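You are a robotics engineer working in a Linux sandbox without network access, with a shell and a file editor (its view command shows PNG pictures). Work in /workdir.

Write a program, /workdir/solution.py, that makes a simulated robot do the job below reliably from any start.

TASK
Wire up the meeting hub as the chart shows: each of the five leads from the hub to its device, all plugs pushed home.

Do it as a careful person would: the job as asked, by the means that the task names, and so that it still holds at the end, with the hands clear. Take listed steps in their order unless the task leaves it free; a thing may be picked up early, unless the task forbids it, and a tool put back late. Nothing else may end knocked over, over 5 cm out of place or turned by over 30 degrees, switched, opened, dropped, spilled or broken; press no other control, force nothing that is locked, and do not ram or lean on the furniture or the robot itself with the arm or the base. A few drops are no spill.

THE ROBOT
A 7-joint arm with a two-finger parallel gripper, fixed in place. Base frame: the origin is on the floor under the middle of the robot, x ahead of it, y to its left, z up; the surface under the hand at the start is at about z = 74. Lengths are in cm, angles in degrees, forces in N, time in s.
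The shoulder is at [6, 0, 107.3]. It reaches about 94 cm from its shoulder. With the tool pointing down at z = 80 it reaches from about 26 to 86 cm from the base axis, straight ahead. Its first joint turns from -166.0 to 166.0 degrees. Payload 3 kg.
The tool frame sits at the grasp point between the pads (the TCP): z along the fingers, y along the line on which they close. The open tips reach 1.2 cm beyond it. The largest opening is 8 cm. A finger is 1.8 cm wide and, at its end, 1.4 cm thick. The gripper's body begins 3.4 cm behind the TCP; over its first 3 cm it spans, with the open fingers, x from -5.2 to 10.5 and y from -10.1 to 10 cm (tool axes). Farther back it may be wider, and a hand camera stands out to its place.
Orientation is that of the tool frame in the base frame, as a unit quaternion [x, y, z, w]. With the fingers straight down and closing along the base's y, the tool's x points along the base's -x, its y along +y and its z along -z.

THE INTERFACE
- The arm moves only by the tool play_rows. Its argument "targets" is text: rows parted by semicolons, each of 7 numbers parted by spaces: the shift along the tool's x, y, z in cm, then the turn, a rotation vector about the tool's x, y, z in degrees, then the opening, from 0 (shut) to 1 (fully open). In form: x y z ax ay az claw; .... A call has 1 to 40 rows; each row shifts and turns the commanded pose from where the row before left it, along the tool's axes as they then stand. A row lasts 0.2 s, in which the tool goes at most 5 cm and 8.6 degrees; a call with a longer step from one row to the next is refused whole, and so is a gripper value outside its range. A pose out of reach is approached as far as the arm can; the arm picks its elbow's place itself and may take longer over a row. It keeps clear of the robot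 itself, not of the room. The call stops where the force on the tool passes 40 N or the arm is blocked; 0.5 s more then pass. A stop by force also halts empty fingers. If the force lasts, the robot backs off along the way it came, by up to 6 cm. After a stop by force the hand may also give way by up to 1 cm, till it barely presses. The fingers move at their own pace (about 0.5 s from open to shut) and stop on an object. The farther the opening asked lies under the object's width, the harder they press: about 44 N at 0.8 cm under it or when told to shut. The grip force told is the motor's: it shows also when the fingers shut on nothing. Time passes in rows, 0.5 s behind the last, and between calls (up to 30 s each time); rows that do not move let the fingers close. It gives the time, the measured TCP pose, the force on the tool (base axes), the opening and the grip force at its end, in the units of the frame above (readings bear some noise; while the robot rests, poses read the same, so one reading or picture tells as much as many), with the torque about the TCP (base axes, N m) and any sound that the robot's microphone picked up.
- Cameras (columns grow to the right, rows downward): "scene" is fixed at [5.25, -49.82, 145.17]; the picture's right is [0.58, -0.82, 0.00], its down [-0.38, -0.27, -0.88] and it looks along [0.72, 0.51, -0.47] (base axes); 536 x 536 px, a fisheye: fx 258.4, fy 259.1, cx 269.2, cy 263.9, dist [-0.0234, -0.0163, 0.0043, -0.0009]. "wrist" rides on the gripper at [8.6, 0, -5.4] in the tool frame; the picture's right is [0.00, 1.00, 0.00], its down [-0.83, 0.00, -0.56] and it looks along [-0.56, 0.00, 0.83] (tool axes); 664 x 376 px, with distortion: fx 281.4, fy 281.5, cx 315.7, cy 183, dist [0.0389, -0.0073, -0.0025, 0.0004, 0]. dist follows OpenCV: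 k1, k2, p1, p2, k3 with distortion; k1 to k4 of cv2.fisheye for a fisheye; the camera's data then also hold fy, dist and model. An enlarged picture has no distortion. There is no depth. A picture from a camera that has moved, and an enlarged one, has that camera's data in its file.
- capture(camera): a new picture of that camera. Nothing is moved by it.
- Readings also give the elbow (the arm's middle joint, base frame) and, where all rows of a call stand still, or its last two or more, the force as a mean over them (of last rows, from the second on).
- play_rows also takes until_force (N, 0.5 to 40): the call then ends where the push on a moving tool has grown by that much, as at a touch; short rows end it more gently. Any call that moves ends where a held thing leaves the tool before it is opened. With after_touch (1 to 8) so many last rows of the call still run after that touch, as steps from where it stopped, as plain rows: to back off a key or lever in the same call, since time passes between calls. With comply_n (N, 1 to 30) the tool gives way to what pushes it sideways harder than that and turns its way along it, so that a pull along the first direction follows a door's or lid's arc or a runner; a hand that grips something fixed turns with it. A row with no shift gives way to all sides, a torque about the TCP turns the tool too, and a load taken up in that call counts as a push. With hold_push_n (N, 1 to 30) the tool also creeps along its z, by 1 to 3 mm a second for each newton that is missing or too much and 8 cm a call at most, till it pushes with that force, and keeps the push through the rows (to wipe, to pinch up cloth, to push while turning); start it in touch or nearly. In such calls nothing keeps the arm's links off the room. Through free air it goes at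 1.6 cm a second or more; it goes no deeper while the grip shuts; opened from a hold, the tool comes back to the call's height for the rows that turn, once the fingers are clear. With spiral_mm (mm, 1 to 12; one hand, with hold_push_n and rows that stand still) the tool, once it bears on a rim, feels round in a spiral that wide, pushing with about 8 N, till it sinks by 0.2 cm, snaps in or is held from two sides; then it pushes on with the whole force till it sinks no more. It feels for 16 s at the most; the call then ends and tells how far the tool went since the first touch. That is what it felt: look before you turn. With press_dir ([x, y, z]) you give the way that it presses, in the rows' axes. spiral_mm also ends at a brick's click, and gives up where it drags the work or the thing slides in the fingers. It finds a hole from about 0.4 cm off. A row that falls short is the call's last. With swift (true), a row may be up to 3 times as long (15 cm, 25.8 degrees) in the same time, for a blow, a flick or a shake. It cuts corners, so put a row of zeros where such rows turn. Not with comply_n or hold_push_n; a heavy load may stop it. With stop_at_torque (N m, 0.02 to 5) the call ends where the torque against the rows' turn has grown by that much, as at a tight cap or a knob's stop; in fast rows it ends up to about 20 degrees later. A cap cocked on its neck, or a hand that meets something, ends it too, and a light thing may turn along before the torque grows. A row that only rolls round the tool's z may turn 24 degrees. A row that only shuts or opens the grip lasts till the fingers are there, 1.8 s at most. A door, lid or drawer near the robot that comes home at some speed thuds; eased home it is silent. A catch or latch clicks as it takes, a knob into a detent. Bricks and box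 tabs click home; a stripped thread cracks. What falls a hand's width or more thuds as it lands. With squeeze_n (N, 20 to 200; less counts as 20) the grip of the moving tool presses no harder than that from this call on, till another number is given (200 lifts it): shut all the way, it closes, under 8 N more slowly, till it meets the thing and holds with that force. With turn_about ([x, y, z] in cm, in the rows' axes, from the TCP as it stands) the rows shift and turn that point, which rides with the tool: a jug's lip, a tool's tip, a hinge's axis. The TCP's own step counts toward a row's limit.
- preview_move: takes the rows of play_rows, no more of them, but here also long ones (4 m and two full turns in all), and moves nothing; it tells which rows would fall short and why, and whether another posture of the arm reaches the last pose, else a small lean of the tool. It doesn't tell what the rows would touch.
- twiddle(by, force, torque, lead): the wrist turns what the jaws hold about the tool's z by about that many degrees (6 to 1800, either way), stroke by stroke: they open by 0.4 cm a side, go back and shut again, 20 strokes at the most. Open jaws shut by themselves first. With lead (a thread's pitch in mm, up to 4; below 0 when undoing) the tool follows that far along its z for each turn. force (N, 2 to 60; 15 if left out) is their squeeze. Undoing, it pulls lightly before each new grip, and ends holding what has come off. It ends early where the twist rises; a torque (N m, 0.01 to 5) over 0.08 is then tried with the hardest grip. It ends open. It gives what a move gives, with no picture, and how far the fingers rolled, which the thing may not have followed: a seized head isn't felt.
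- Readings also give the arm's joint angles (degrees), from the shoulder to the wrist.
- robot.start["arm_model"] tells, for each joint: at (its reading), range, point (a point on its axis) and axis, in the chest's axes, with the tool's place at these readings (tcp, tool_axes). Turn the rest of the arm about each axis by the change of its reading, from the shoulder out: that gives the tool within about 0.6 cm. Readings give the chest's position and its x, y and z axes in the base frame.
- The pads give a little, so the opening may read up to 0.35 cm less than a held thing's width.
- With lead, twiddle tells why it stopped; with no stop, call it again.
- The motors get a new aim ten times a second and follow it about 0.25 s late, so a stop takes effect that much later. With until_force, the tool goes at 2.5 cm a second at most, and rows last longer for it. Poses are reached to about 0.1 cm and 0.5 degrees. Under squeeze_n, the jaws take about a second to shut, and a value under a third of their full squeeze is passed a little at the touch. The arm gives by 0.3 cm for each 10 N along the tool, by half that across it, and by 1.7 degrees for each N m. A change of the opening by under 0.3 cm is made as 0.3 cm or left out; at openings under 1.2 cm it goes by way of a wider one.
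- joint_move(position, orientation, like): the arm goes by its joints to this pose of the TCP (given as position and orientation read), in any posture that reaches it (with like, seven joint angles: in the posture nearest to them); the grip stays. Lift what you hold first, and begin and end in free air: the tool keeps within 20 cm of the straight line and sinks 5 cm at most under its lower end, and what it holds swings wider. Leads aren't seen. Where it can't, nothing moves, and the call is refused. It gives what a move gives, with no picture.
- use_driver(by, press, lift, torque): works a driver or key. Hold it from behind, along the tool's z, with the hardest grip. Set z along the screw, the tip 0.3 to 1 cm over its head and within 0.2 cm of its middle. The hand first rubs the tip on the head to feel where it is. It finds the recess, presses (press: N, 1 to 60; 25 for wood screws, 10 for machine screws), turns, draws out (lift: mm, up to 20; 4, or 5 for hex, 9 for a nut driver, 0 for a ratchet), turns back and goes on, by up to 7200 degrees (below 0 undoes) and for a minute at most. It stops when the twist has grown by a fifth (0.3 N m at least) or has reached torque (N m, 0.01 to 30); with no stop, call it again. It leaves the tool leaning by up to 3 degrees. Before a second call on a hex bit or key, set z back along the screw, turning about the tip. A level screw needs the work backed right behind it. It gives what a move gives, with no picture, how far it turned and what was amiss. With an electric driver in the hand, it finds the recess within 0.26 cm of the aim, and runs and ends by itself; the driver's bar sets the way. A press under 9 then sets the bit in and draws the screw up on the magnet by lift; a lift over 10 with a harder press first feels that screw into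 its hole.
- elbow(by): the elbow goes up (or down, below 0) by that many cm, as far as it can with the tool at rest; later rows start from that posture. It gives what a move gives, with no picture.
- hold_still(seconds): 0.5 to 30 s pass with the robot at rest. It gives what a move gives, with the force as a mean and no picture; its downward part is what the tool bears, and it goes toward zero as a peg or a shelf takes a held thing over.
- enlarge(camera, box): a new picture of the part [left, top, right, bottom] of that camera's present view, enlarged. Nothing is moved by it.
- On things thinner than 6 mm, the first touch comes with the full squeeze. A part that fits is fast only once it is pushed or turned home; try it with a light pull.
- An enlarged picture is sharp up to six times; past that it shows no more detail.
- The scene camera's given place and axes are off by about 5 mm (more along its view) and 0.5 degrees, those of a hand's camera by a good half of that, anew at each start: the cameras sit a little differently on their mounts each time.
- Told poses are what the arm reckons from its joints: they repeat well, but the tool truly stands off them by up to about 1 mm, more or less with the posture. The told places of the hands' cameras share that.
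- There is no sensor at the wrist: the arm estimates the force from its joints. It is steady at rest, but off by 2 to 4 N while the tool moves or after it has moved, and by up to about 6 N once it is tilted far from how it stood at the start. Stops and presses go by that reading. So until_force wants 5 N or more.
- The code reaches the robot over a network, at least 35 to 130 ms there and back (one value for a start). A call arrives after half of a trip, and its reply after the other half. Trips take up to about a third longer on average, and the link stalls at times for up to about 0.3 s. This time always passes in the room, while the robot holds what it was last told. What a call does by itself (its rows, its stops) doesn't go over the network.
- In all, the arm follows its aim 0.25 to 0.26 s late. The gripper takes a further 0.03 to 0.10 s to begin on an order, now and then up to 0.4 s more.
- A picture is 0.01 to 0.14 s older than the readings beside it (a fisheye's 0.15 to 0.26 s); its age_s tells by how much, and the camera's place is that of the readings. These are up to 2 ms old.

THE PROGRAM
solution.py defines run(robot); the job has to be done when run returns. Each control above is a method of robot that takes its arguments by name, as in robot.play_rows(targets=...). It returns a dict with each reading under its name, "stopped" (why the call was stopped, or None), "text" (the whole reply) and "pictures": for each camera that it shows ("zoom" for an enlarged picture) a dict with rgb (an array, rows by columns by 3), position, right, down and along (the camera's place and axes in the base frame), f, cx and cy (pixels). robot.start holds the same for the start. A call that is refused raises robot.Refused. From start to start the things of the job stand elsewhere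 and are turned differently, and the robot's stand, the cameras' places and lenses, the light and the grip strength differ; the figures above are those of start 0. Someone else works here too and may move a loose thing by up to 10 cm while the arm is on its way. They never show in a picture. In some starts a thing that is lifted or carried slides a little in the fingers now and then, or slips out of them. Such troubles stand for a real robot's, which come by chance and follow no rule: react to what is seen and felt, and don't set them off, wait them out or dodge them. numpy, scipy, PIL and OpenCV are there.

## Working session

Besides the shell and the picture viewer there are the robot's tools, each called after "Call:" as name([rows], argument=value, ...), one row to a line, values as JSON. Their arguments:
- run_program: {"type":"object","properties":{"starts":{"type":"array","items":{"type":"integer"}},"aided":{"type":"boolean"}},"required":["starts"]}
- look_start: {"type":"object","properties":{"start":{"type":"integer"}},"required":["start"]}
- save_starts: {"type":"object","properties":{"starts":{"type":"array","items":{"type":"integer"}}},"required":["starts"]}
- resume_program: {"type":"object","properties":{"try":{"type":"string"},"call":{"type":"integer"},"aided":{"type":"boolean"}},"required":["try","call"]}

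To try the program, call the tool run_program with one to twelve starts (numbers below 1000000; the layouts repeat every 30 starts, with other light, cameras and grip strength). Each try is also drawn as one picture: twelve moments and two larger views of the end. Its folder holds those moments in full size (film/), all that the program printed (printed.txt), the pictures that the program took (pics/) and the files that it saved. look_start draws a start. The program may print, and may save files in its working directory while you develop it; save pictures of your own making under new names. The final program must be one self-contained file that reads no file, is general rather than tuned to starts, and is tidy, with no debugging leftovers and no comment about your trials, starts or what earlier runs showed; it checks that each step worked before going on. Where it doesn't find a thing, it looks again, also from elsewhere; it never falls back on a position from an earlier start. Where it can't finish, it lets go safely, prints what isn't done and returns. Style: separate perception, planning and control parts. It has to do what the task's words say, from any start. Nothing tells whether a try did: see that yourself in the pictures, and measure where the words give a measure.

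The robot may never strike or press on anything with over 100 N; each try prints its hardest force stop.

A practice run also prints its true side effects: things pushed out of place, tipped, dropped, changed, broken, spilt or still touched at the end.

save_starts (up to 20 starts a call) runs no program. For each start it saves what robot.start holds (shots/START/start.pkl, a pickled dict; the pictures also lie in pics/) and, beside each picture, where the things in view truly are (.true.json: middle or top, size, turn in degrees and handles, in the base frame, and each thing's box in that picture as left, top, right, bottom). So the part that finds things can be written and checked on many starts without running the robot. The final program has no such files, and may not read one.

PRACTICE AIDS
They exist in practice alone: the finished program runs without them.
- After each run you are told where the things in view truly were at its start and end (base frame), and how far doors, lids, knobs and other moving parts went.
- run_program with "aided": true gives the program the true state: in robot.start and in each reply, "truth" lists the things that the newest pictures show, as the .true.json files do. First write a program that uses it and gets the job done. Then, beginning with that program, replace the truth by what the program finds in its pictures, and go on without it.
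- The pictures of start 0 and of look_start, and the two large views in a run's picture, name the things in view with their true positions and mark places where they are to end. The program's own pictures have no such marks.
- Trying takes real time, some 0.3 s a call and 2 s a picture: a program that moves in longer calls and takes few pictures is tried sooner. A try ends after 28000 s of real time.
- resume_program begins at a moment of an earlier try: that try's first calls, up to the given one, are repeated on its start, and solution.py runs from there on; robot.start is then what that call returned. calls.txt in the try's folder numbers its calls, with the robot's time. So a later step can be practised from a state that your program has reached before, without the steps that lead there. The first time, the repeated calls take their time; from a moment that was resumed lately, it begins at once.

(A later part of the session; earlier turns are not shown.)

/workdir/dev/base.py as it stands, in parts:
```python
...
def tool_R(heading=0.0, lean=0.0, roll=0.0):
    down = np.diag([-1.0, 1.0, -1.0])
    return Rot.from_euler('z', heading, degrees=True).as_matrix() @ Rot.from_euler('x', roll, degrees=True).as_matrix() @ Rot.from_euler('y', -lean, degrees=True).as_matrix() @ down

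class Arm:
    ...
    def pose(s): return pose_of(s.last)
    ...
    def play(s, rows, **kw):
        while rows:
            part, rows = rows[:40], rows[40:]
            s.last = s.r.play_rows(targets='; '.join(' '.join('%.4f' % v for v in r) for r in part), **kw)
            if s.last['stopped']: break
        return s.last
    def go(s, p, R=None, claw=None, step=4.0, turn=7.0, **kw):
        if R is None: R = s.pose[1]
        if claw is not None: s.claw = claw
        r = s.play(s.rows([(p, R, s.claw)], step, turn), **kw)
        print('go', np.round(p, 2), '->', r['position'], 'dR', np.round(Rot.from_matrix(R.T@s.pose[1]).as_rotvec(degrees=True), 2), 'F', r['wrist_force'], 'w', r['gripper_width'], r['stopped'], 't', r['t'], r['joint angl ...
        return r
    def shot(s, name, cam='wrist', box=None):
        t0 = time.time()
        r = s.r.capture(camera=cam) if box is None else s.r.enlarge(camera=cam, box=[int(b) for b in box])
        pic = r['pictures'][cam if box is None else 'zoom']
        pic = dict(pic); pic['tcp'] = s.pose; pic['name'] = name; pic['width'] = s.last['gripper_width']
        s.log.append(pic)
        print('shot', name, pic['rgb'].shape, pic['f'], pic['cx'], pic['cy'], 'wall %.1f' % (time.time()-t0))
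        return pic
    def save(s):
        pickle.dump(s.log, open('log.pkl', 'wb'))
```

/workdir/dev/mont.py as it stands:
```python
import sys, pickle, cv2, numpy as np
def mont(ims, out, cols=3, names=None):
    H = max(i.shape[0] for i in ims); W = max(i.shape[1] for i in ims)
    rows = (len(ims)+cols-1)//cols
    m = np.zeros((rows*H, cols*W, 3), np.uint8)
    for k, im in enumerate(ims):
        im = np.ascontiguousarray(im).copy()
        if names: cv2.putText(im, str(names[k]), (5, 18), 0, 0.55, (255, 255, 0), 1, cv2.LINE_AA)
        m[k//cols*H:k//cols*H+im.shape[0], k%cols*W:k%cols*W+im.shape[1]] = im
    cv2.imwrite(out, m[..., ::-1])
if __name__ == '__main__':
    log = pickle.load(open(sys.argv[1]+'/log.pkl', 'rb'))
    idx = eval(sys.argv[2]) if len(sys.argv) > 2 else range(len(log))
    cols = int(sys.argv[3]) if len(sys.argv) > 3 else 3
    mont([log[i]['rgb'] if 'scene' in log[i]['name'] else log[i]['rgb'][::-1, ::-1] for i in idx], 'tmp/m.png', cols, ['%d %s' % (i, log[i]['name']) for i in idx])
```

View /workdir/tmp/m.png

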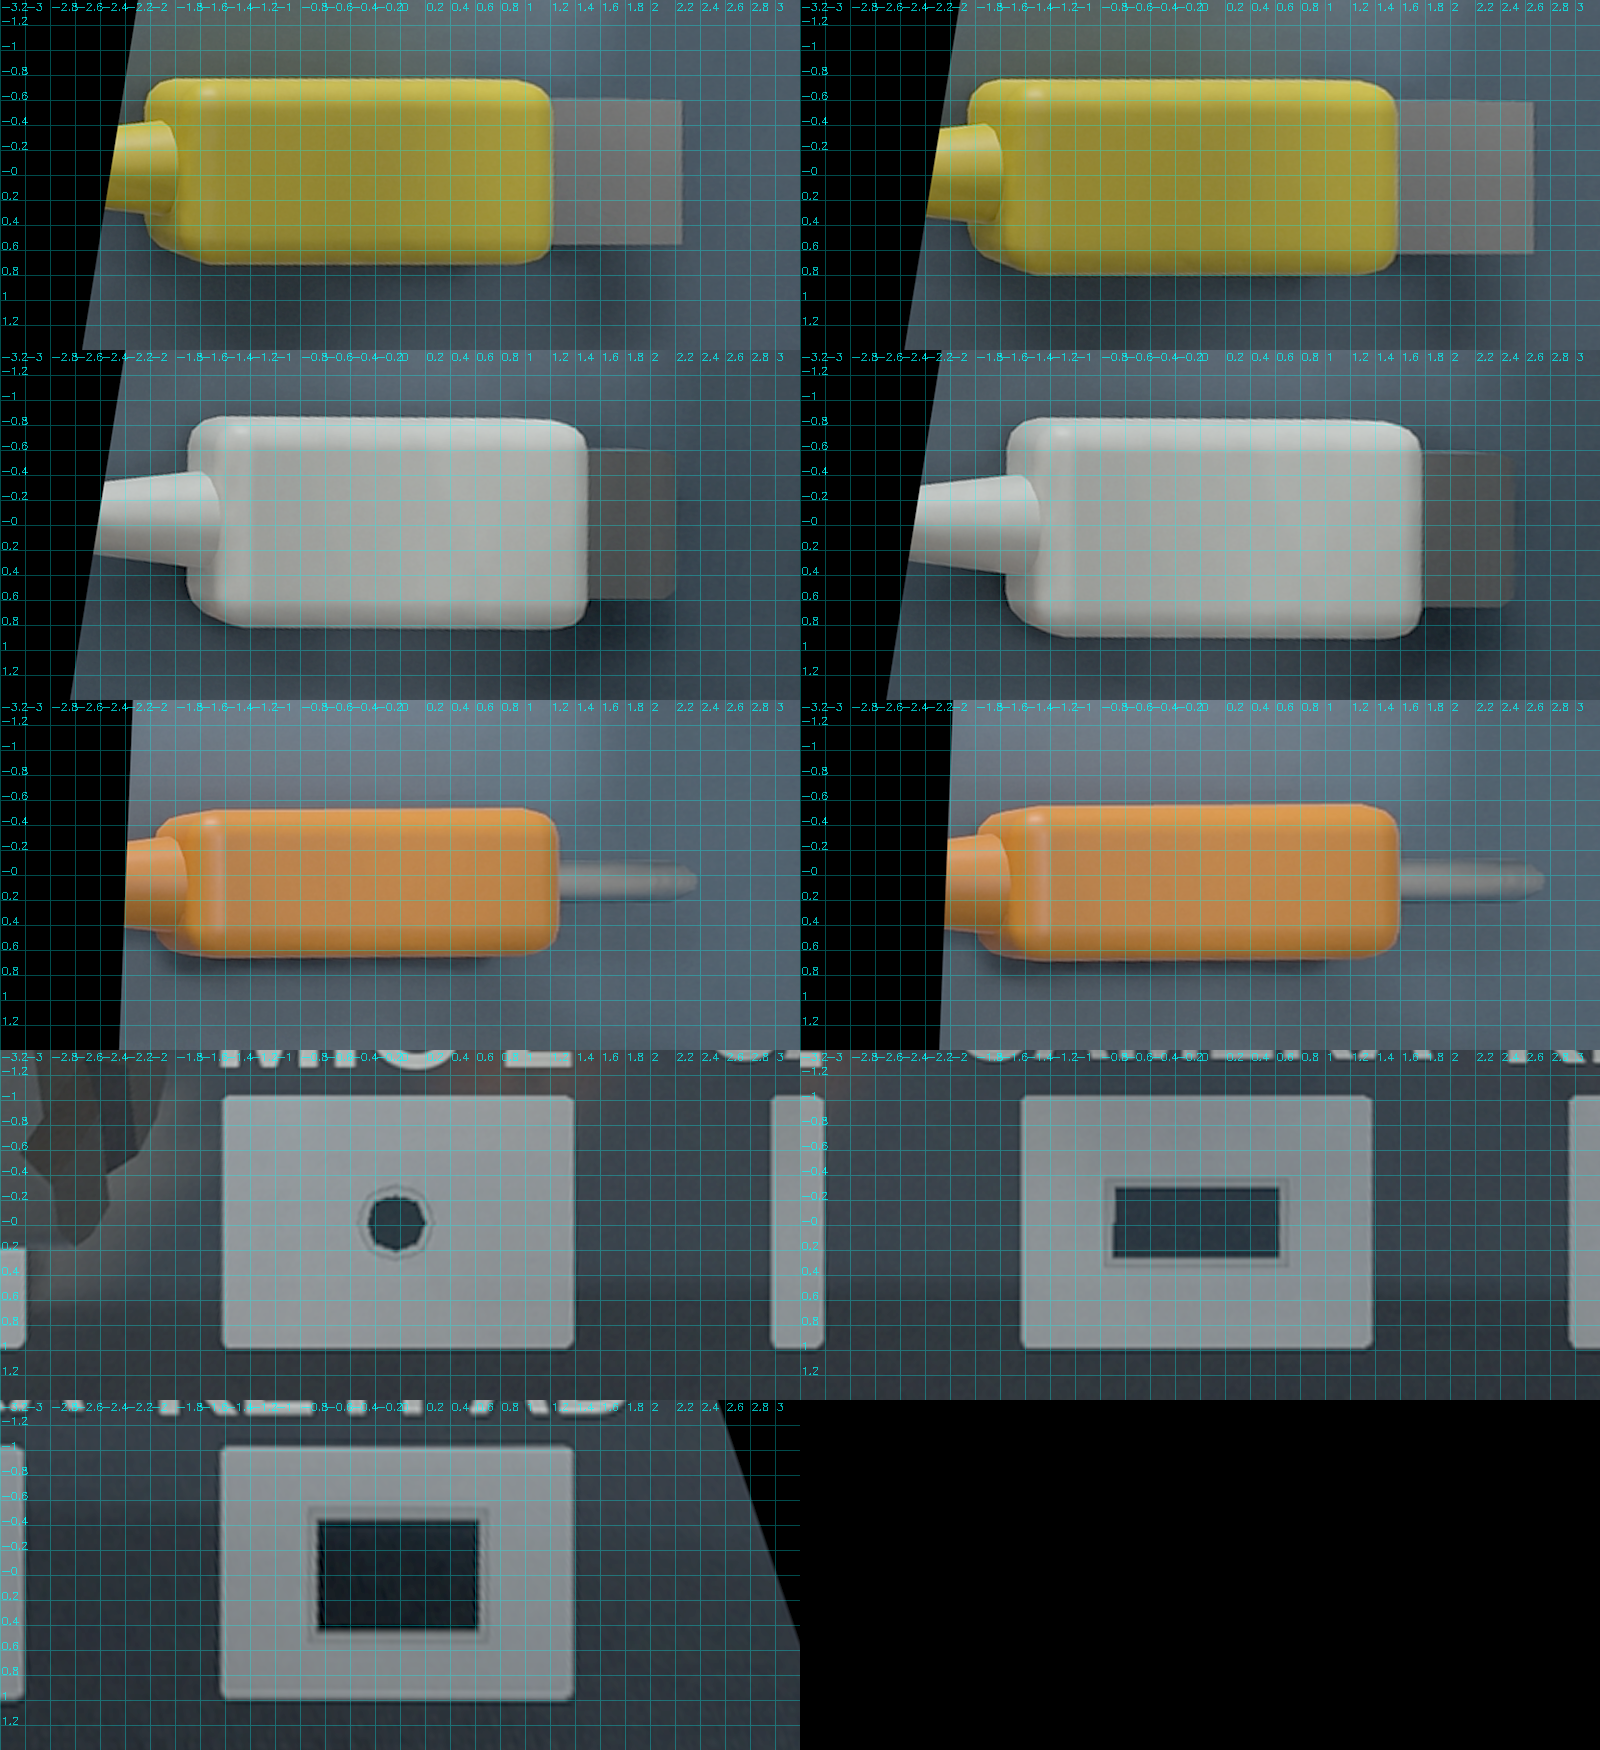

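```bash
cd /workdir; cat > dev/e3.py <<'EOF'
DIM = {'orange': (1.2, 1.2, 1.4), 'red': (1.2, 1.2, 1.4), 'green': (1.2, 1.2, 1.4), 'white': (1.7, 1.0, 0.9), 'yellow': (1.5, 1.3, 1.3)}
def truth(r, name):
    t = r['truth']; t = t['things'] if isinstance(t, dict) else t
    return [x for x in t if x['name'] == name]
def fine(a, p, R, n=2):
    for i in range(n):
        a.go(p, R)
def job(a, col, x, y, yaw, sy, lean=28):
    w, h, tip = DIM[col]
    d = np.array([np.cos(np.radians(yaw)), np.sin(np.radians(yaw)), 0])
    front = np.array([x, y, 74+h/2]) + d*((4+tip)/2 - tip)
    back = 2.6
    g = front - back*d; g[2] = 74 + 1.2*np.cos(np.radians(lean)) + 0.9*np.sin(np.radians(lean)) + 0.12
    R = tool_R(yaw, lean)
    a.go(g + [0, 0, 5], R, claw=(w+1.2)/8)
    a.shot('above')
    a.go(g + [0, 0, 0.6], R)
    a.go(g, R, until_force=8)
    a.shot('open')
    a.claw = 0; r = a.play([[0]*6+[0]]*4); print(r['text'])
    p0, R0 = a.pose
    tip_t = R0.T @ (front + tip*d - p0)
    a.shot('shut')
    a.go(g + [0, 0, 3], R)
    a.shot('lift')
    R = tool_R(0, lean)
    tip_t[1] = 0
    goal = np.array([63.2, sy, 77.12]) - R @ tip_t
    a.go(goal - [3, 0, 0], R)
    a.shot('pre3')
    fine(a, goal - [0.5, 0, 0], R)
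    a.shot('pre'); a.shot('prez', box=[236, 250, 396, 376])
    for k in range(8):
        r = a.play([[*(R.T @ [0.15, 0, 0]), 0, 0, 0, 0]]*2, until_force=30)
        print('push', np.round(a.pose[0]-goal, 2), r['wrist_force'], r['ft_torque'], r['stopped'], [l for l in r['text'].split('\n') if 'sound' in l or 'hear' in l])
        if r['stopped'] or r['wrist_force'][0] < -25: break
    print(r['text'])
    a.shot('in'); a.shot('inz', box=[236, 250, 396, 376])
    a.claw = (w+0.8)/8; a.play([[0]*6+[a.claw]]*3)
    a.shot('rel')
    a.go(a.pose[0] + [-1, 0, 3], R)
    a.shot('after')
    print(truth(a.r.capture(camera='wrist'), col + ' plug'))
    a.go(a.pose[0] + [-4, 0, 2], R)
def run(robot):
    a = Arm(robot)
    a.go([45, 20, 90], tool_R(0, 28))
    for i in range(3):
        r = a.play([[0]*6+[1]]); print(r['position'], r['orientation'], r['t'])
    for i in range(3):
        r = a.play([[0, 0.05, 0, 0, 0, 0, 1]]); print(r['position'], r['orientation'], r['t'])
    job(a, 'orange', 51.0, 20.3, 2, 19.9)
    job(a, 'orange', 51.5, 9.3, 2, 0.4)
    job(a, 'yellow', 49.9, 0.9, 9, 11.1)
    job(a, 'white', 58.4, 25.9, 9, 15.5)
    a.go([45, 17, 100], tool_R(0, 0)); a.shot('end')
    a.save()
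EOF
cat dev/base.py dev/e3.py > solution.py
```

```text
(no output)
```

Call:
run_program(starts=[0], aided=true)

```text
start 0: the program ran to its end; ended at 101 s after 133 calls; force stops 0; side effects: none; picture: runs/006_start0/film.png
truly, at the start (base frame, cm): green lead middle [42.4, 36.7, 74.3]; green plug middle [56.7, 42.0, 74.6], turned -91.0 degrees; green plug middle [56.4, 31.0, 74.6], turned -91.0 degrees; red lead middle [47.8, 48.8, 74.3]; red plug middle [60.0, 57.6, 74.6], turned -74.0 degrees; red plug middle [63.0, 47.0, 74.6], turned -76.0 degrees; orange lead middle [37.2, 14.2, 74.3]; orange plug middle [51.0, 20.3, 74.6], turned -88.0 degrees; orange plug middle [51.5, 9.3, 74.6], turned -88.0 degrees; white lead middle [43.9, 29.2, 74.2]; white plug middle [56.8, 36.8, 74.5], turned -81.0 degrees; white plug middle [58.4, 25.9, 74.5], turned -81.0 degrees; yellow lead middle [36.8, -6.7, 74.3]; yellow plug middle [49.9, 0.9, 74.6], turned -81.0 degrees; yellow plug middle [51.6, -9.9, 74.6], turned -81.0 degrees
truly, at the end (base frame, cm): green lead middle [42.5, 36.4, 74.3]; green plug middle [56.7, 42.0, 74.6], turned -91.0 degrees; green plug middle [56.4, 31.0, 74.6], turned -91.0 degrees; red lead middle [47.8, 48.8, 74.3]; red plug middle [60.0, 57.6, 74.6], turned -74.0 degrees; red plug middle [63.0, 47.0, 74.6], turned -76.0 degrees; orange lead middle [51.3, 12.3, 75.6]; orange plug middle [61.9, 20.0, 77.1], turned -90.0 degrees; orange plug middle [61.8, 0.5, 77.2], turned -91.0 degrees; white lead middle [44.2, 25.9, 74.4]; white plug middle [56.8, 36.8, 74.5], turned -81.0 degrees; white plug middle [58.2, 14.9, 74.5], turned -100.0 degrees; yellow lead middle [43.9, 3.8, 74.8]; yellow plug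 middle [61.6, 11.1, 77.2], turned -88.0 degrees; yellow plug middle [51.8, -10.0, 74.6], turned -108.0 degrees
78.2] dR [-0.22 -0.02  0.06] F [0.6, 0.9, 0.8] w 0.0 stopped in row 3: the held thing left the tool; the commanded pose is now the measured one t 84.5 [-47.9, 51.7, 57.8, 132.1, -117.3, 39.3, 98.7]
shot pre3 (376, 664, 3) 281.4 315.7 183.0 wall 0.6
go [59.26 15.5  78.26] -> [59.28, 15.54, 78.28] dR [-0.08  0.23  0.14] F [-0.1, 1.7, 2.3] w 0.0 None t 85.4 [-46.0, 53.2, 56.9, 127.8, -114.5, 38.8, 95.1]
go [59.26 15.5  78.26] -> [59.2, 15.46, 78.26] dR [ 0.22 -0.24 -0.06] F [0.6, 1.4, 0.7] w 0.0 None t 86.2 [-46.0, 53.0, 56.9, 128.1, -115.3, 39.2, 95.8]
shot pre (376, 664, 3) 281.4 315.7 183.0 wall 0.5
shot prez (377, 664, 3) 854.7 331.2 -203.0 wall 0.4
push [-0.23 -0.02  0.01] [1.9, 1.6, 1.0] [-0.31, 0.31, -0.26] None []
push [0.06 0.04 0.  ] [1.6, 1.9, 0.5] [-0.34, 0.21, -0.32] None []
push [ 0.32 -0.02 -0.02] [1.6, 1.4, 0.3] [-0.09, 0.21, -0.19] None []
push [ 0.61  0.   -0.02] [2.0, 0.0, 0.4] [0.0, 0.12, -0.18] None []
push [ 0.95  0.   -0.02] [1.5, -1.0, -0.7] [-0.05, 0.19, -0.05] None []
push [ 1.18 -0.04  0.  ] [-0.3, 0.7, -0.4] [-0.14, 0.04, -0.27] None []
push [ 1.56  0.01 -0.08] [0.8, 0.1, -0.3] [-0.13, 0.07, -0.07] None []
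push [ 1.8   0.02 -0.01] [-0.1, 1.0, -0.4] [-0.07, -0.04, -0.27] None []
t: 94.6
position: [61.56, 15.52, 78.25]
orientation: [0.0, 0.97, -0.002, 0.244]
wrist_force: [-0.1, 1.0, -0.4]
ft_torque: [-0.07, -0.04, -0.27]
gripper_width: 0.0
grip_force: 33.4
joint angles: [-44.2, 54.6, 55.9, 124.0, -113.2, 38.7, 92.6]
elbow: [31.19, -14.9, 121.79]
joints allow a turn about the tool's z of: [40.0, -360.0]
chest position: [-0.02, 0.0, 107.3]
chest axes: [[1.0, 0.0, 0.0], [0.0, 1.0, 0.0], [0.0, 0.0, 1.0]]
shot in (376, 664, 3) 281.4 315.7 183.0 wall 0.5
shot inz (377, 664, 3) 854.7 331.2 -203.0 wall 0.4
shot rel (376, 664, 3) 281.4 315.7 183.0 wall 0.7
go [60.57 15.52 81.26] -> [60.53, 15.44, 81.25] dR [-0.19  0.12  0.17] F [1.5, 1.4, 0.6] w 2.48 None t 97.2 [-47.3, 49.9, 59.1, 127.6, -108.9, 37.5, 91.3]
shot after (376, 664, 3) 281.4 315.7 183.0 wall 0.5
[{'name': 'white plug', 'centre': [58.2, 14.9, 74.5], 'size': [1.7, 1.0, 4.9], 'yaw': -100.0, 'tilt': 90, 'foot_top_z': [74.0, 75.0]}]
go [56.53 15.44 83.25] -> [56.6, 15.42, 83.23] dR [ 0.03 -0.24 -0.36] F [1.4, -0.5, 0.6] w 2.48 None t 98.5 [-52.4, 44.5, 63.8, 135.3, -109.2, 37.3, 94.7]
go [ 45  17 100] -> [44.93, 17.11, 100.06] dR [-0.11  0.23  0.34] F [1.4, -0.4, 0.1] w 2.48 None t 100.4 [-82.7, 46.0, 110.4, 143.3, -47.4, 66.0, 59.6]
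shot end (376, 664, 3) 281.4 315.7 183.0 wall 0.5
```

```bash
cd /workdir; grep -v -E "^shot|^chest|^elbow|^joint|^orient|^position|^t:" runs/006_start0/printed.txt | cut -c1-210 | head -110; python3 dev/mont.py runs/006_start0 "[0,1,2,3,5,6,8,9,10,22,23,28]"
```

```text
go [45 20 90] -> [44.88, 20.08, 89.95] dR [0.03 0.09 0.11] F [-0.3, 0.0, 1.1] w 8.0 None t 2.8 [28.5, -1.5, -8.0, 153.7, -82.0, 9.7, 100.2]
[44.95, 19.96, 89.99] [0.001, 0.97, 0.0, 0.241] 4.3
[44.94, 19.97, 89.99] [0.001, 0.97, 0.0, 0.241] 5.2
[44.95, 19.97, 89.99] [0.001, 0.97, 0.0, 0.241] 6.0
[44.95, 19.97, 89.99] [0.001, 0.97, 0.0, 0.241] 6.8
[44.98, 20.12, 89.98] [0.001, 0.97, 0.0, 0.241] 7.6
[44.98, 20.11, 89.98] [0.001, 0.97, 0.0, 0.241] 8.4
go [49.7  20.25 80.6 ] -> [49.7, 20.33, 80.54] dR [-0.03 -0.02 -0.24] F [1.0, 0.6, 1.4] w 2.4 None t 10.2 [-21.5, 26.7, 39.9, 139.0, -113.4, 22.8, 118.5]
go [49.7  20.25 76.2 ] -> [49.7, 20.23, 76.27] dR [ 0.11 -0.02  0.32] F [1.3, 0.1, 1.2] w 2.4 None t 11.5 [-29.8, 40.0, 47.1, 137.4, -121.2, 33.5, 118.8]
go [49.7  20.25 75.6 ] -> [49.72, 20.32, 75.61] dR [-0.25 -0.02 -0.18] F [2.7, 0.8, 1.5] w 2.4 None t 12.4 [-29.3, 41.2, 46.5, 136.8, -122.5, 33.9, 118.9]
wrist_force: [2.9, 1.2, 1.7]
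mean force: [2.83, 1.16, 1.66]
ft_torque: [-0.18, 0.32, -0.19]
gripper_width: 1.12
grip_force: 43.9
go [49.7  20.25 78.6 ] -> [49.64, 20.14, 78.6] dR [-0.12 -0.02 -0.1 ] F [0.7, -0.1, 0.6] w 1.12 None t 15.1 [-35.2, 38.1, 52.5, 139.5, -117.7, 33.8, 114.5]
go [56.22 19.9  78.13] -> [56.24, 19.93, 78.13] dR [0.25 0.09 0.06] F [1.0, 0.0, 1.1] w 1.12 None t 16.2 [-32.0, 43.4, 48.6, 129.3, -111.9, 33.5, 106.4]
go [58.72 19.9  78.13] -> [58.68, 19.86, 78.1] dR [0.25 0.09 0.06] F [0.7, 0.2, 1.1] w 1.08 None t 17.1 [-30.9, 45.4, 47.5, 125.3, -109.8, 33.1, 102.7]
go [58.72 19.9  78.13] -> [58.78, 19.94, 78.11] dR [-0.17 -0.24 -0.19] F [0.2, 0.0, 2.2] w 1.08 None t 17.9 [-31.0, 45.5, 47.5, 125.3, -110.9, 32.7, 103.1]
push [-0.18  0.06 -0.01] [0.3, -0.2, 1.0] [-0.09, 0.14, -0.16] None []
push [ 0.1   0.   -0.01] [0.8, 0.4, 1.4] [-0.17, 0.27, -0.11] None []
push [0.32 0.03 0.06] [-1.3, 1.3, 1.1] [-0.16, 0.41, -0.3] None []
push [0.53 0.04 0.06] [-2.1, 0.7, 0.8] [-0.11, 0.17, -0.17] None []
push [0.78 0.04 0.05] [-6.6, -0.5, 1.3] [-0.12, 0.1, -0.25] None []
push [0.9  0.06 0.08] [-8.9, -1.3, 2.7] [-0.06, 0.12, -0.33] None []
push [1.22 0.07 0.06] [-11.2, -2.3, 3.7] [-0.18, 0.14, -0.25] None ['heard: snap']
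push [1.35 0.07 0.07] [-15.2, -4.1, 5.3] [-0.24, 0.3, -0.29] None []
wrist_force: [-15.2, -4.1, 5.3]
ft_torque: [-0.24, 0.3, -0.29]
gripper_width: 1.08
grip_force: 43.4
go [59.56 19.97 81.2 ] -> [60.11, 19.93, 81.13] dR [-0.08 -0.13  0.14] F [1.0, -0.3, -1.0] w 2.0 None t 29.3 [-32.0, 42.0, 49.0, 125.1, -103.8, 31.3, 97.7]
[{'name': 'orange plug', 'centre': [61.9, 20.0, 77.2], 'size': [1.2, 1.2, 5.4], 'yaw': -90.0, 'tilt': 90, 'foot_top_z': [76.6, 77.8]}]
go [56.11 19.93 83.13] -> [56.14, 19.93, 83.14] dR [-0.11 -0.24  0.03] F [2.2, 2.1, 0.4] w 2.0 None t 30.6 [-35.0, 34.8, 52.2, 132.5, -103.3, 29.6, 101.7]
go [50.2   9.25 80.6 ] -> [50.12, 9.19, 80.64] dR [-0.03 -0.13 -0.24] F [1.3, 0.4, -0.7] w 2.4 None t 32.0 [-53.5, 31.7, 53.8, 144.0, -124.4, 23.4, 108.8]
go [50.2   9.25 76.2 ] -> [50.28, 9.27, 76.15] dR [ 0.19  0.24 -0.29] F [-0.7, 0.2, 2.5] w 2.4 None t 33.1 [-55.5, 45.4, 53.7, 142.0, -130.4, 33.3, 106.2]
go [50.2   9.25 75.6 ] -> [50.24, 9.26, 75.61] dR [ 0.11 -0.24  0.32] F [0.7, -0.5, 0.6] w 2.4 None t 34.0 [-56.9, 48.0, 54.4, 142.1, -131.8, 35.3, 106.0]
wrist_force: [0.8, -0.4, 0.5]
mean force: [0.72, -0.44, 0.61]
ft_torque: [0.02, 0.22, -0.22]
gripper_width: 1.08
grip_force: 44.0
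go [50.2   9.25 78.6 ] -> [50.16, 9.25, 78.67] dR [-0.23  0.45 -0.07] F [2.2, 0.3, -0.6] w 1.08 None t 36.6 [-62.4, 45.3, 60.2, 144.6, -125.5, 34.2, 100.3]
go [56.24  0.4  78.16] -> [56.28, 0.49, 78.18] dR [-0.06 -0.02 -0.22] F [1.2, 0.0, 0.5] w 1.08 None t 38.7 [-64.9, 46.9, 53.2, 134.5, -122.8, 26.0, 89.3]
go [58.74  0.4  78.16] -> [58.73, 0.4, 78.12] dR [ 0.19 -0.02  0.31] F [0.8, 0.8, 1.8] w 1.08 None t 39.6 [-62.3, 48.5, 52.0, 130.6, -119.5, 26.0, 86.5]
go [58.74  0.4  78.16] -> [58.77, 0.31, 78.14] dR [-0.03 -0.02 -0.11] F [0.9, 1.2, 0.9] w 1.12 None t 40.4 [-62.4, 48.5, 51.9, 130.4, -119.5, 25.6, 85.9]
push [-0.27 -0.03 -0.04] [1.6, 0.3, 0.9] [-0.06, 0.23, -0.22] None []
push [ 0.1  -0.06 -0.02] [-2.0, 2.4, 0.6] [-0.17, 0.03, -0.07] None []
push [0.29 0.02 0.07] [-1.9, 3.6, 2.7] [-0.16, 0.1, -0.06] None []
push [0.47 0.04 0.04] [-5.4, 3.5, 4.2] [-0.05, 0.02, -0.13] None []
push [0.79 0.03 0.04] [-7.2, 2.7, 3.6] [0.0, 0.13, -0.15] None []
push [0.93 0.03 0.06] [-13.2, 1.2, 4.5] [-0.04, 0.19, -0.27] None []
push [1.07 0.03 0.07] [-15.7, 2.5, 4.1] [-0.1, 0.14, -0.2] None []
push [1.34 0.03 0.08] [-16.0, 2.8, 2.6] [-0.11, 0.1, -0.01] None ['heard: snap']
wrist_force: [-16.0, 2.8, 2.6]
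ft_torque: [-0.11, 0.1, -0.01]
gripper_width: 1.12
grip_force: 44.3
heard: snap
go [59.58  0.43 81.24] -> [60.08, 0.3, 81.12] dR [ 0.61 -0.38  0.08] F [0.8, -0.2, 0.1] w 2.0 None t 53.0 [-62.4, 44.3, 53.6, 130.4, -112.8, 24.2, 82.5]
[{'name': 'orange plug', 'centre': [61.8, 0.4, 77.2], 'size': [1.2, 1.2, 5.4], 'yaw': -89.0, 'tilt': 90, 'foot_top_z': [76.6, 77.8]}]
go [56.08  0.3  83.12] -> [56.12, 0.27, 83.16] dR [-0.31 -0.02  0.19] F [1.8, 0.7, -1.9] w 2.0 None t 54.4 [-68.3, 37.3, 57.0, 137.7, -113.1, 20.5, 85.1]
go [48.67  0.7  80.6 ] -> [48.63, 0.71, 80.59] dR [-0.17 -0.34  0.17] F [2.8, 1.2, 0.6] w 2.72 None t 55.5 [-75.9, 38.2, 58.4, 146.3, -131.6, 18.9, 90.7]
go [48.67  0.7  76.2 ] -> [48.64, 0.74, 76.09] dR [ 0.31  0.4  -0.06] F [1.9, -0.3, 1.8] w 2.72 None t 56.7 [-72.1, 47.0, 53.0, 143.6, -137.1, 24.7, 90.9]
go [48.67  0.7  75.6 ] -> [48.69, 0.6, 75.82] dR [-0.33  0.   -0.38] F [1.0, 0.3, 4.6] w 2.72 stopped in row 1: the force on the tool changed by as much as was asked; the commanded pose now lies on the row's li
wrist_force: [1.4, -0.3, 3.4]
mean force: [1.21, -0.15, 3.35]
ft_torque: [0.04, 0.21, -0.06]
gripper_width: 1.4
grip_force: 44.3
go [48.67  0.7  78.6 ] -> [48.64, 0.74, 78.56] dR [ 0.35 -0.18 -0.07] F [1.2, 0.1, -0.5] w 1.4 None t 60.6 [-74.4, 42.6, 56.3, 145.4, -134.5, 22.5, 90.8]
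go [56.27 11.1  78.31] -> [56.31, 11.12, 78.3] dR [-0.08 -0.13  0.14] F [-0.1, -0.3, 0.2] w 1.4 None t 62.1 [-55.0, 51.2, 58.4, 134.6, -119.8, 37.4, 96.2]
go [58.77 11.1  78.31] -> [58.76, 11.06, 78.25] dR [ 0.08  0.34 -0.14] F [0.7, 0.0, 0.5] w 1.4 None t 63.1 [-52.8, 52.6, 57.2, 130.4, -116.7, 36.9, 92.3]
go [58.77 11.1  78.31] -> [58.8, 11.09, 78.35] dR [-0.08 -0.13  0.14] F [0.7, 0.4, -0.2] w 1.4 None t 63.9 [-53.0, 52.6, 57.3, 130.5, -117.4, 36.7, 92.9]
push [-0.17 -0.03  0.01] [0.1, -0.1, -0.7] [-0.11, 0.0, -0.27] None []
push [ 0.13 -0.01  0.02] [-1.1, -0.8, 0.6] [0.06, -0.09, -0.22] None []
push [0.3  0.03 0.03] [-3.7, -1.3, 1.6] [-0.01, -0.05, -0.25] None []
push [0.46 0.02 0.05] [-7.6, -0.8, 2.7] [-0.05, -0.03, -0.28] None []
push [0.73 0.04 0.05] [-7.9, -1.3, 2.2] [0.19, 0.06, -0.14] None []
push [0.84 0.05 0.08] [-13.4, -1.9, 1.5] [0.05, 0.1, -0.24] None []
push [1.   0.07 0.08] [-16.7, -2.5, 0.9] [0.06, 0.16, -0.19] None []
push [1.12 0.07 0.09] [-24.1, -3.8, 2.7] [0.08, 0.13, -0.19] None []
wrist_force: [-24.1, -3.8, 2.7]
ft_torque: [0.08, 0.13, -0.19]
gripper_width: 1.4
grip_force: 44.4
go [59.36 11.15 81.39] -> [60.15, 11.05, 81.32] dR [-0.22 -0.38  0.06] F [1.2, -0.2, 0.2] w 2.28 None t 75.4 [-53.9, 49.2, 59.5, 130.1, -111.6, 35.1, 89.2]
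[{'name': 'yellow plug', 'centre': [61.6, 11.1, 77.2], 'size': [1.5, 1.3, 5.3], 'yaw': -88.0, 'tilt': 91, 'foot_top_z': [76.4, 77.9]}, {'name': 'yellow plug', 'centre': [51.8, -10.0, 74.6], 'size': [1.5, 1.3, 5
go [56.15 11.05 83.32] -> [56.13, 11.09, 83.31] dR [ 0.11 -0.13 -0.03] F [2.3, 0.2, -0.4] w 2.28 None t 76.7 [-59.0, 42.6, 63.9, 137.7, -110.4, 33.7, 92.2]
go [57.36 25.74 80.6 ] -> [57.41, 25.79, 80.6] dR [0.44 0.51 0.03] F [-0.1, -0.5, 0.5] w 2.88 None t 78.1 [-37.1, 54.7, 61.3, 126.0, -109.5, 43.0, 90.7]
go [57.36 25.74 76.2 ] -> [57.29, 25.7, 76.12] dR [-0.14 -0.33 -0.19] F [1.1, 1.5, 1.3] w 2.88 None t 79.4 [-34.0, 59.4, 56.3, 123.5, -117.5, 42.1, 94.9]
go [57.36 25.74 75.6 ] -> [57.43, 25.74, 75.65] dR [-0.14 -0.33 -0.19] F [0.2, 1.3, 1.4] w 2.88 None t 80.2 [-33.5, 60.0, 55.8, 122.9, -118.0, 42.1, 95.1]
wrist_force: [0.3, 0.1, 0.8]
mean force: [0.32, 0.26, 0.91]
ft_torque: [-0.07, 0.18, -0.12]
gripper_width: 1.6
grip_force: 43.7
go [57.36 25.74 78.6 ] -> [57.37, 25.82, 78.67] dR [-0.    0.01  0.01] F [2.2, 1.4, 2.0] w 1.6 None t 82.9 [-35.7, 56.9, 59.1, 125.0, -113.3, 42.5, 92.7]
go [56.76 15.5  78.26] -> [56.75, 15.41, 78.2] dR [-0.22 -0.02  0.06] F [0.6, 0.9, 0.8] w 0.0 stopped in row 3: the held thing left the tool; the commanded pose is now the measured one t 84.5 [-47.9, 51.7, 57.8
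go [59.26 15.5  78.26] -> [59.28, 15.54, 78.28] dR [-0.08  0.23  0.14] F [-0.1, 1.7, 2.3] w 0.0 None t 85.4 [-46.0, 53.2, 56.9, 127.8, -114.5, 38.8, 95.1]
go [59.26 15.5  78.26] -> [59.2, 15.46, 78.26] dR [ 0.22 -0.24 -0.06] F [0.6, 1.4, 0.7] w 0.0 None t 86.2 [-46.0, 53.0, 56.9, 128.1, -115.3, 39.2, 95.8]
push [-0.23 -0.02  0.01] [1.9, 1.6, 1.0] [-0.31, 0.31, -0.26] None []
push [0.06 0.04 0.  ] [1.6, 1.9, 0.5] [-0.34, 0.21, -0.32] None []
push [ 0.32 -0.02 -0.02] [1.6, 1.4, 0.3] [-0.09, 0.21, -0.19] None []
push [ 0.61  0.   -0.02] [2.0, 0.0, 0.4] [0.0, 0.12, -0.18] None []
push [ 0.95  0.   -0.02] [1.5, -1.0, -0.7] [-0.05, 0.19, -0.05] None []
push [ 1.18 -0.04  0.  ] [-0.3, 0.7, -0.4] [-0.14, 0.04, -0.27] None []
push [ 1.56  0.01 -0.08] [0.8, 0.1, -0.3] [-0.13, 0.07, -0.07] None []
push [ 1.8   0.02 -0.01] [-0.1, 1.0, -0.4] [-0.07, -0.04, -0.27] None []
wrist_force: [-0.1, 1.0, -0.4]
```

View /workdir/tmp/m.png

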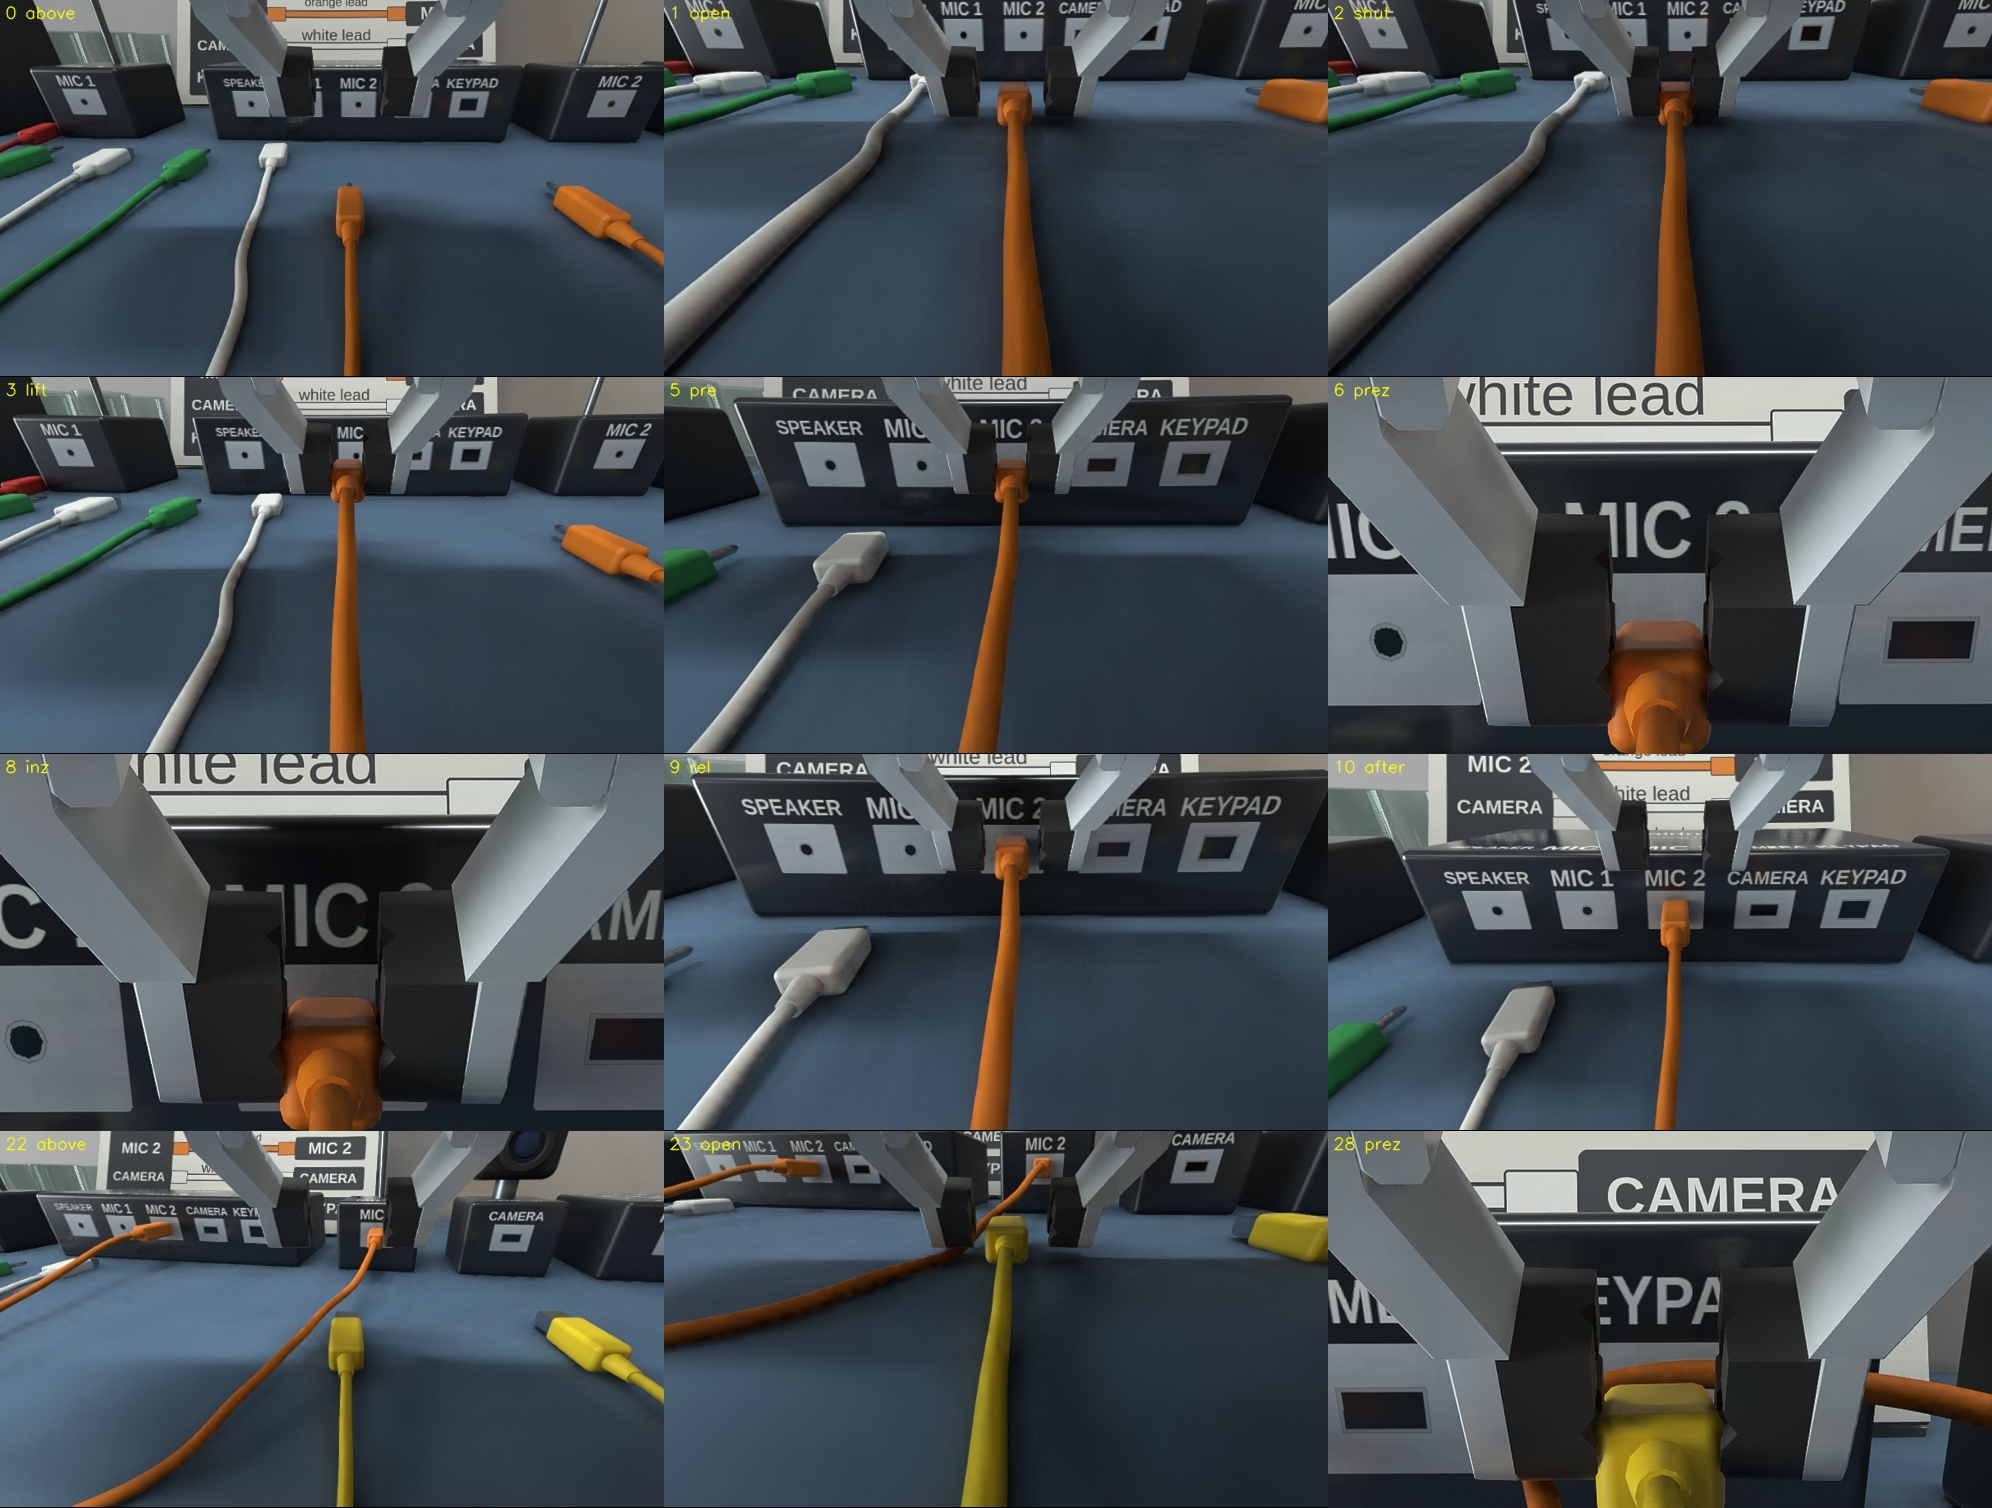

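```bash
cd /workdir; ls -l --time-style=full-iso runs/006_start0 | head; python3 dev/mont.py runs/006_start0 "[25,27,32,33,35,36,37,43,44]"
```

```text
total 33864
-rw-r--r-- 1 agent agent     2582 1970-01-01 00:00:00.000000000 +0000 calls.txt
drwxr-xr-x 2 agent agent     4096 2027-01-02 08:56:13.308248055 +0000 film
-rw-r--r-- 1 agent agent   886498 1970-01-01 00:00:00.000000000 +0000 film.png
-rw-r--r-- 1 agent agent 33749044 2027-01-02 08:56:07.932247798 +0000 log.pkl
drwxr-xr-x 2 agent agent     4096 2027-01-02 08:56:07.910260650 +0000 pics
-rw-r--r-- 1 agent agent    15222 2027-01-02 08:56:07.916247797 +0000 printed.txt
-rw-r--r-- 1 agent agent     4852 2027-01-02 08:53:29.712092617 +0000 solution.py
```

View /workdir/tmp/m.png

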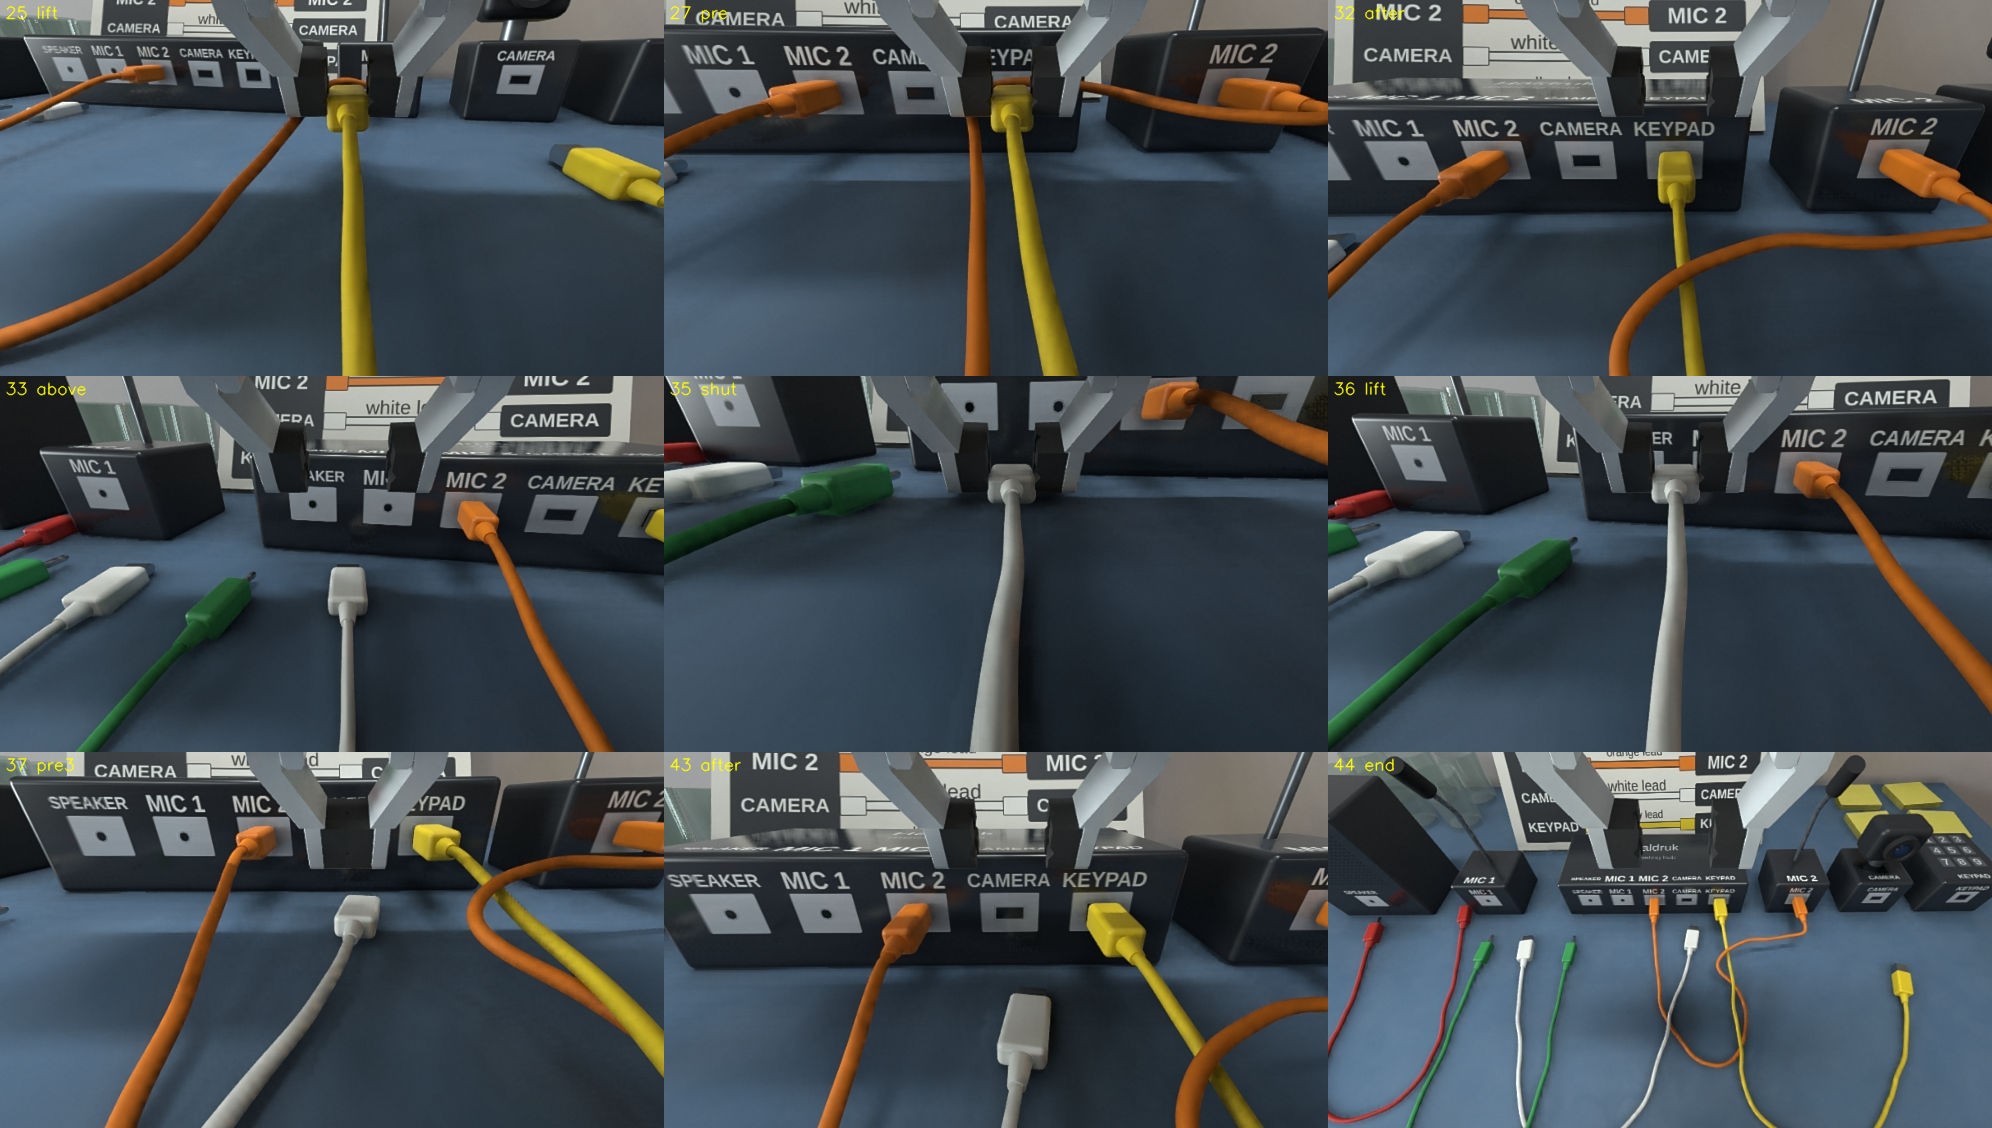

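```bash
cd /workdir; grep -h "stopped in" runs/006_start0/printed.txt | cut -c80-400; sed -n 1,200p runs/006_start0/calls.txt | sed -n '60,75p'; cat runs/006_start0/pics/0{11,12}*.json 2>/dev/null | head -c 1500; ls runs/006_start0/pics | head; df -h /workdir | tail -1
```

```text
3, 4.6] w 2.72 stopped in row 1: the force on the tool changed by as much as was asked; the commanded pose now lies on the row's line, as far along as the tool got t 57.9 [-72.5, 48.0, 52.7, 143.2, -138.6, 24.4, 90.9]
.9, 0.8] w 0.0 stopped in row 3: the held thing left the tool; the commanded pose is now the measured one t 84.5 [-47.9, 51.7, 57.8, 132.1, -117.3, 39.3, 98.7]
60 48.6 s play_rows
61 49.6 s play_rows
62 49.8 s capture
63 49.9 s enlarge
64 52.1 s play_rows
65 52.2 s capture
66 53.0 s play_rows
67 53.2 s capture
68 53.3 s capture
69 54.4 s play_rows
70 55.5 s play_rows
71 55.5 s capture
72 56.7 s play_rows
73 57.9 s play_rows
74 58.0 s capture
75 59.7 s play_rows
000_scene.json
000_scene.png
000_wrist.json
000_wrist.png
010_wrist.json
010_wrist.png
014_wrist.json
014_wrist.png
016_wrist.json
016_wrist.png
/dev/vda        252G  1.6G   80G   2% /
```

```bash
cd /workdir; cat > dev/e4.py <<'EOF'
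def run(robot):
    a = Arm(robot)
    p = a.pose[0]
    az0 = np.degrees(np.arctan2(p[1], p[0]))
    for az in ([0, 30, 60] if az0 < 30 else [60, 30, 0]):
        c, s = np.cos(np.radians(az)), np.sin(np.radians(az))
        a.go([44*c, 44*s, 102], tool_R(az, 12))
        a.shot('full')
        for x in (0, 192, 384):
            a.shot('z', box=[x, 130, x+280, 288])
    a.save()
EOF
cat dev/base.py dev/e4.py > solution.py
```

```text
(no output)
```

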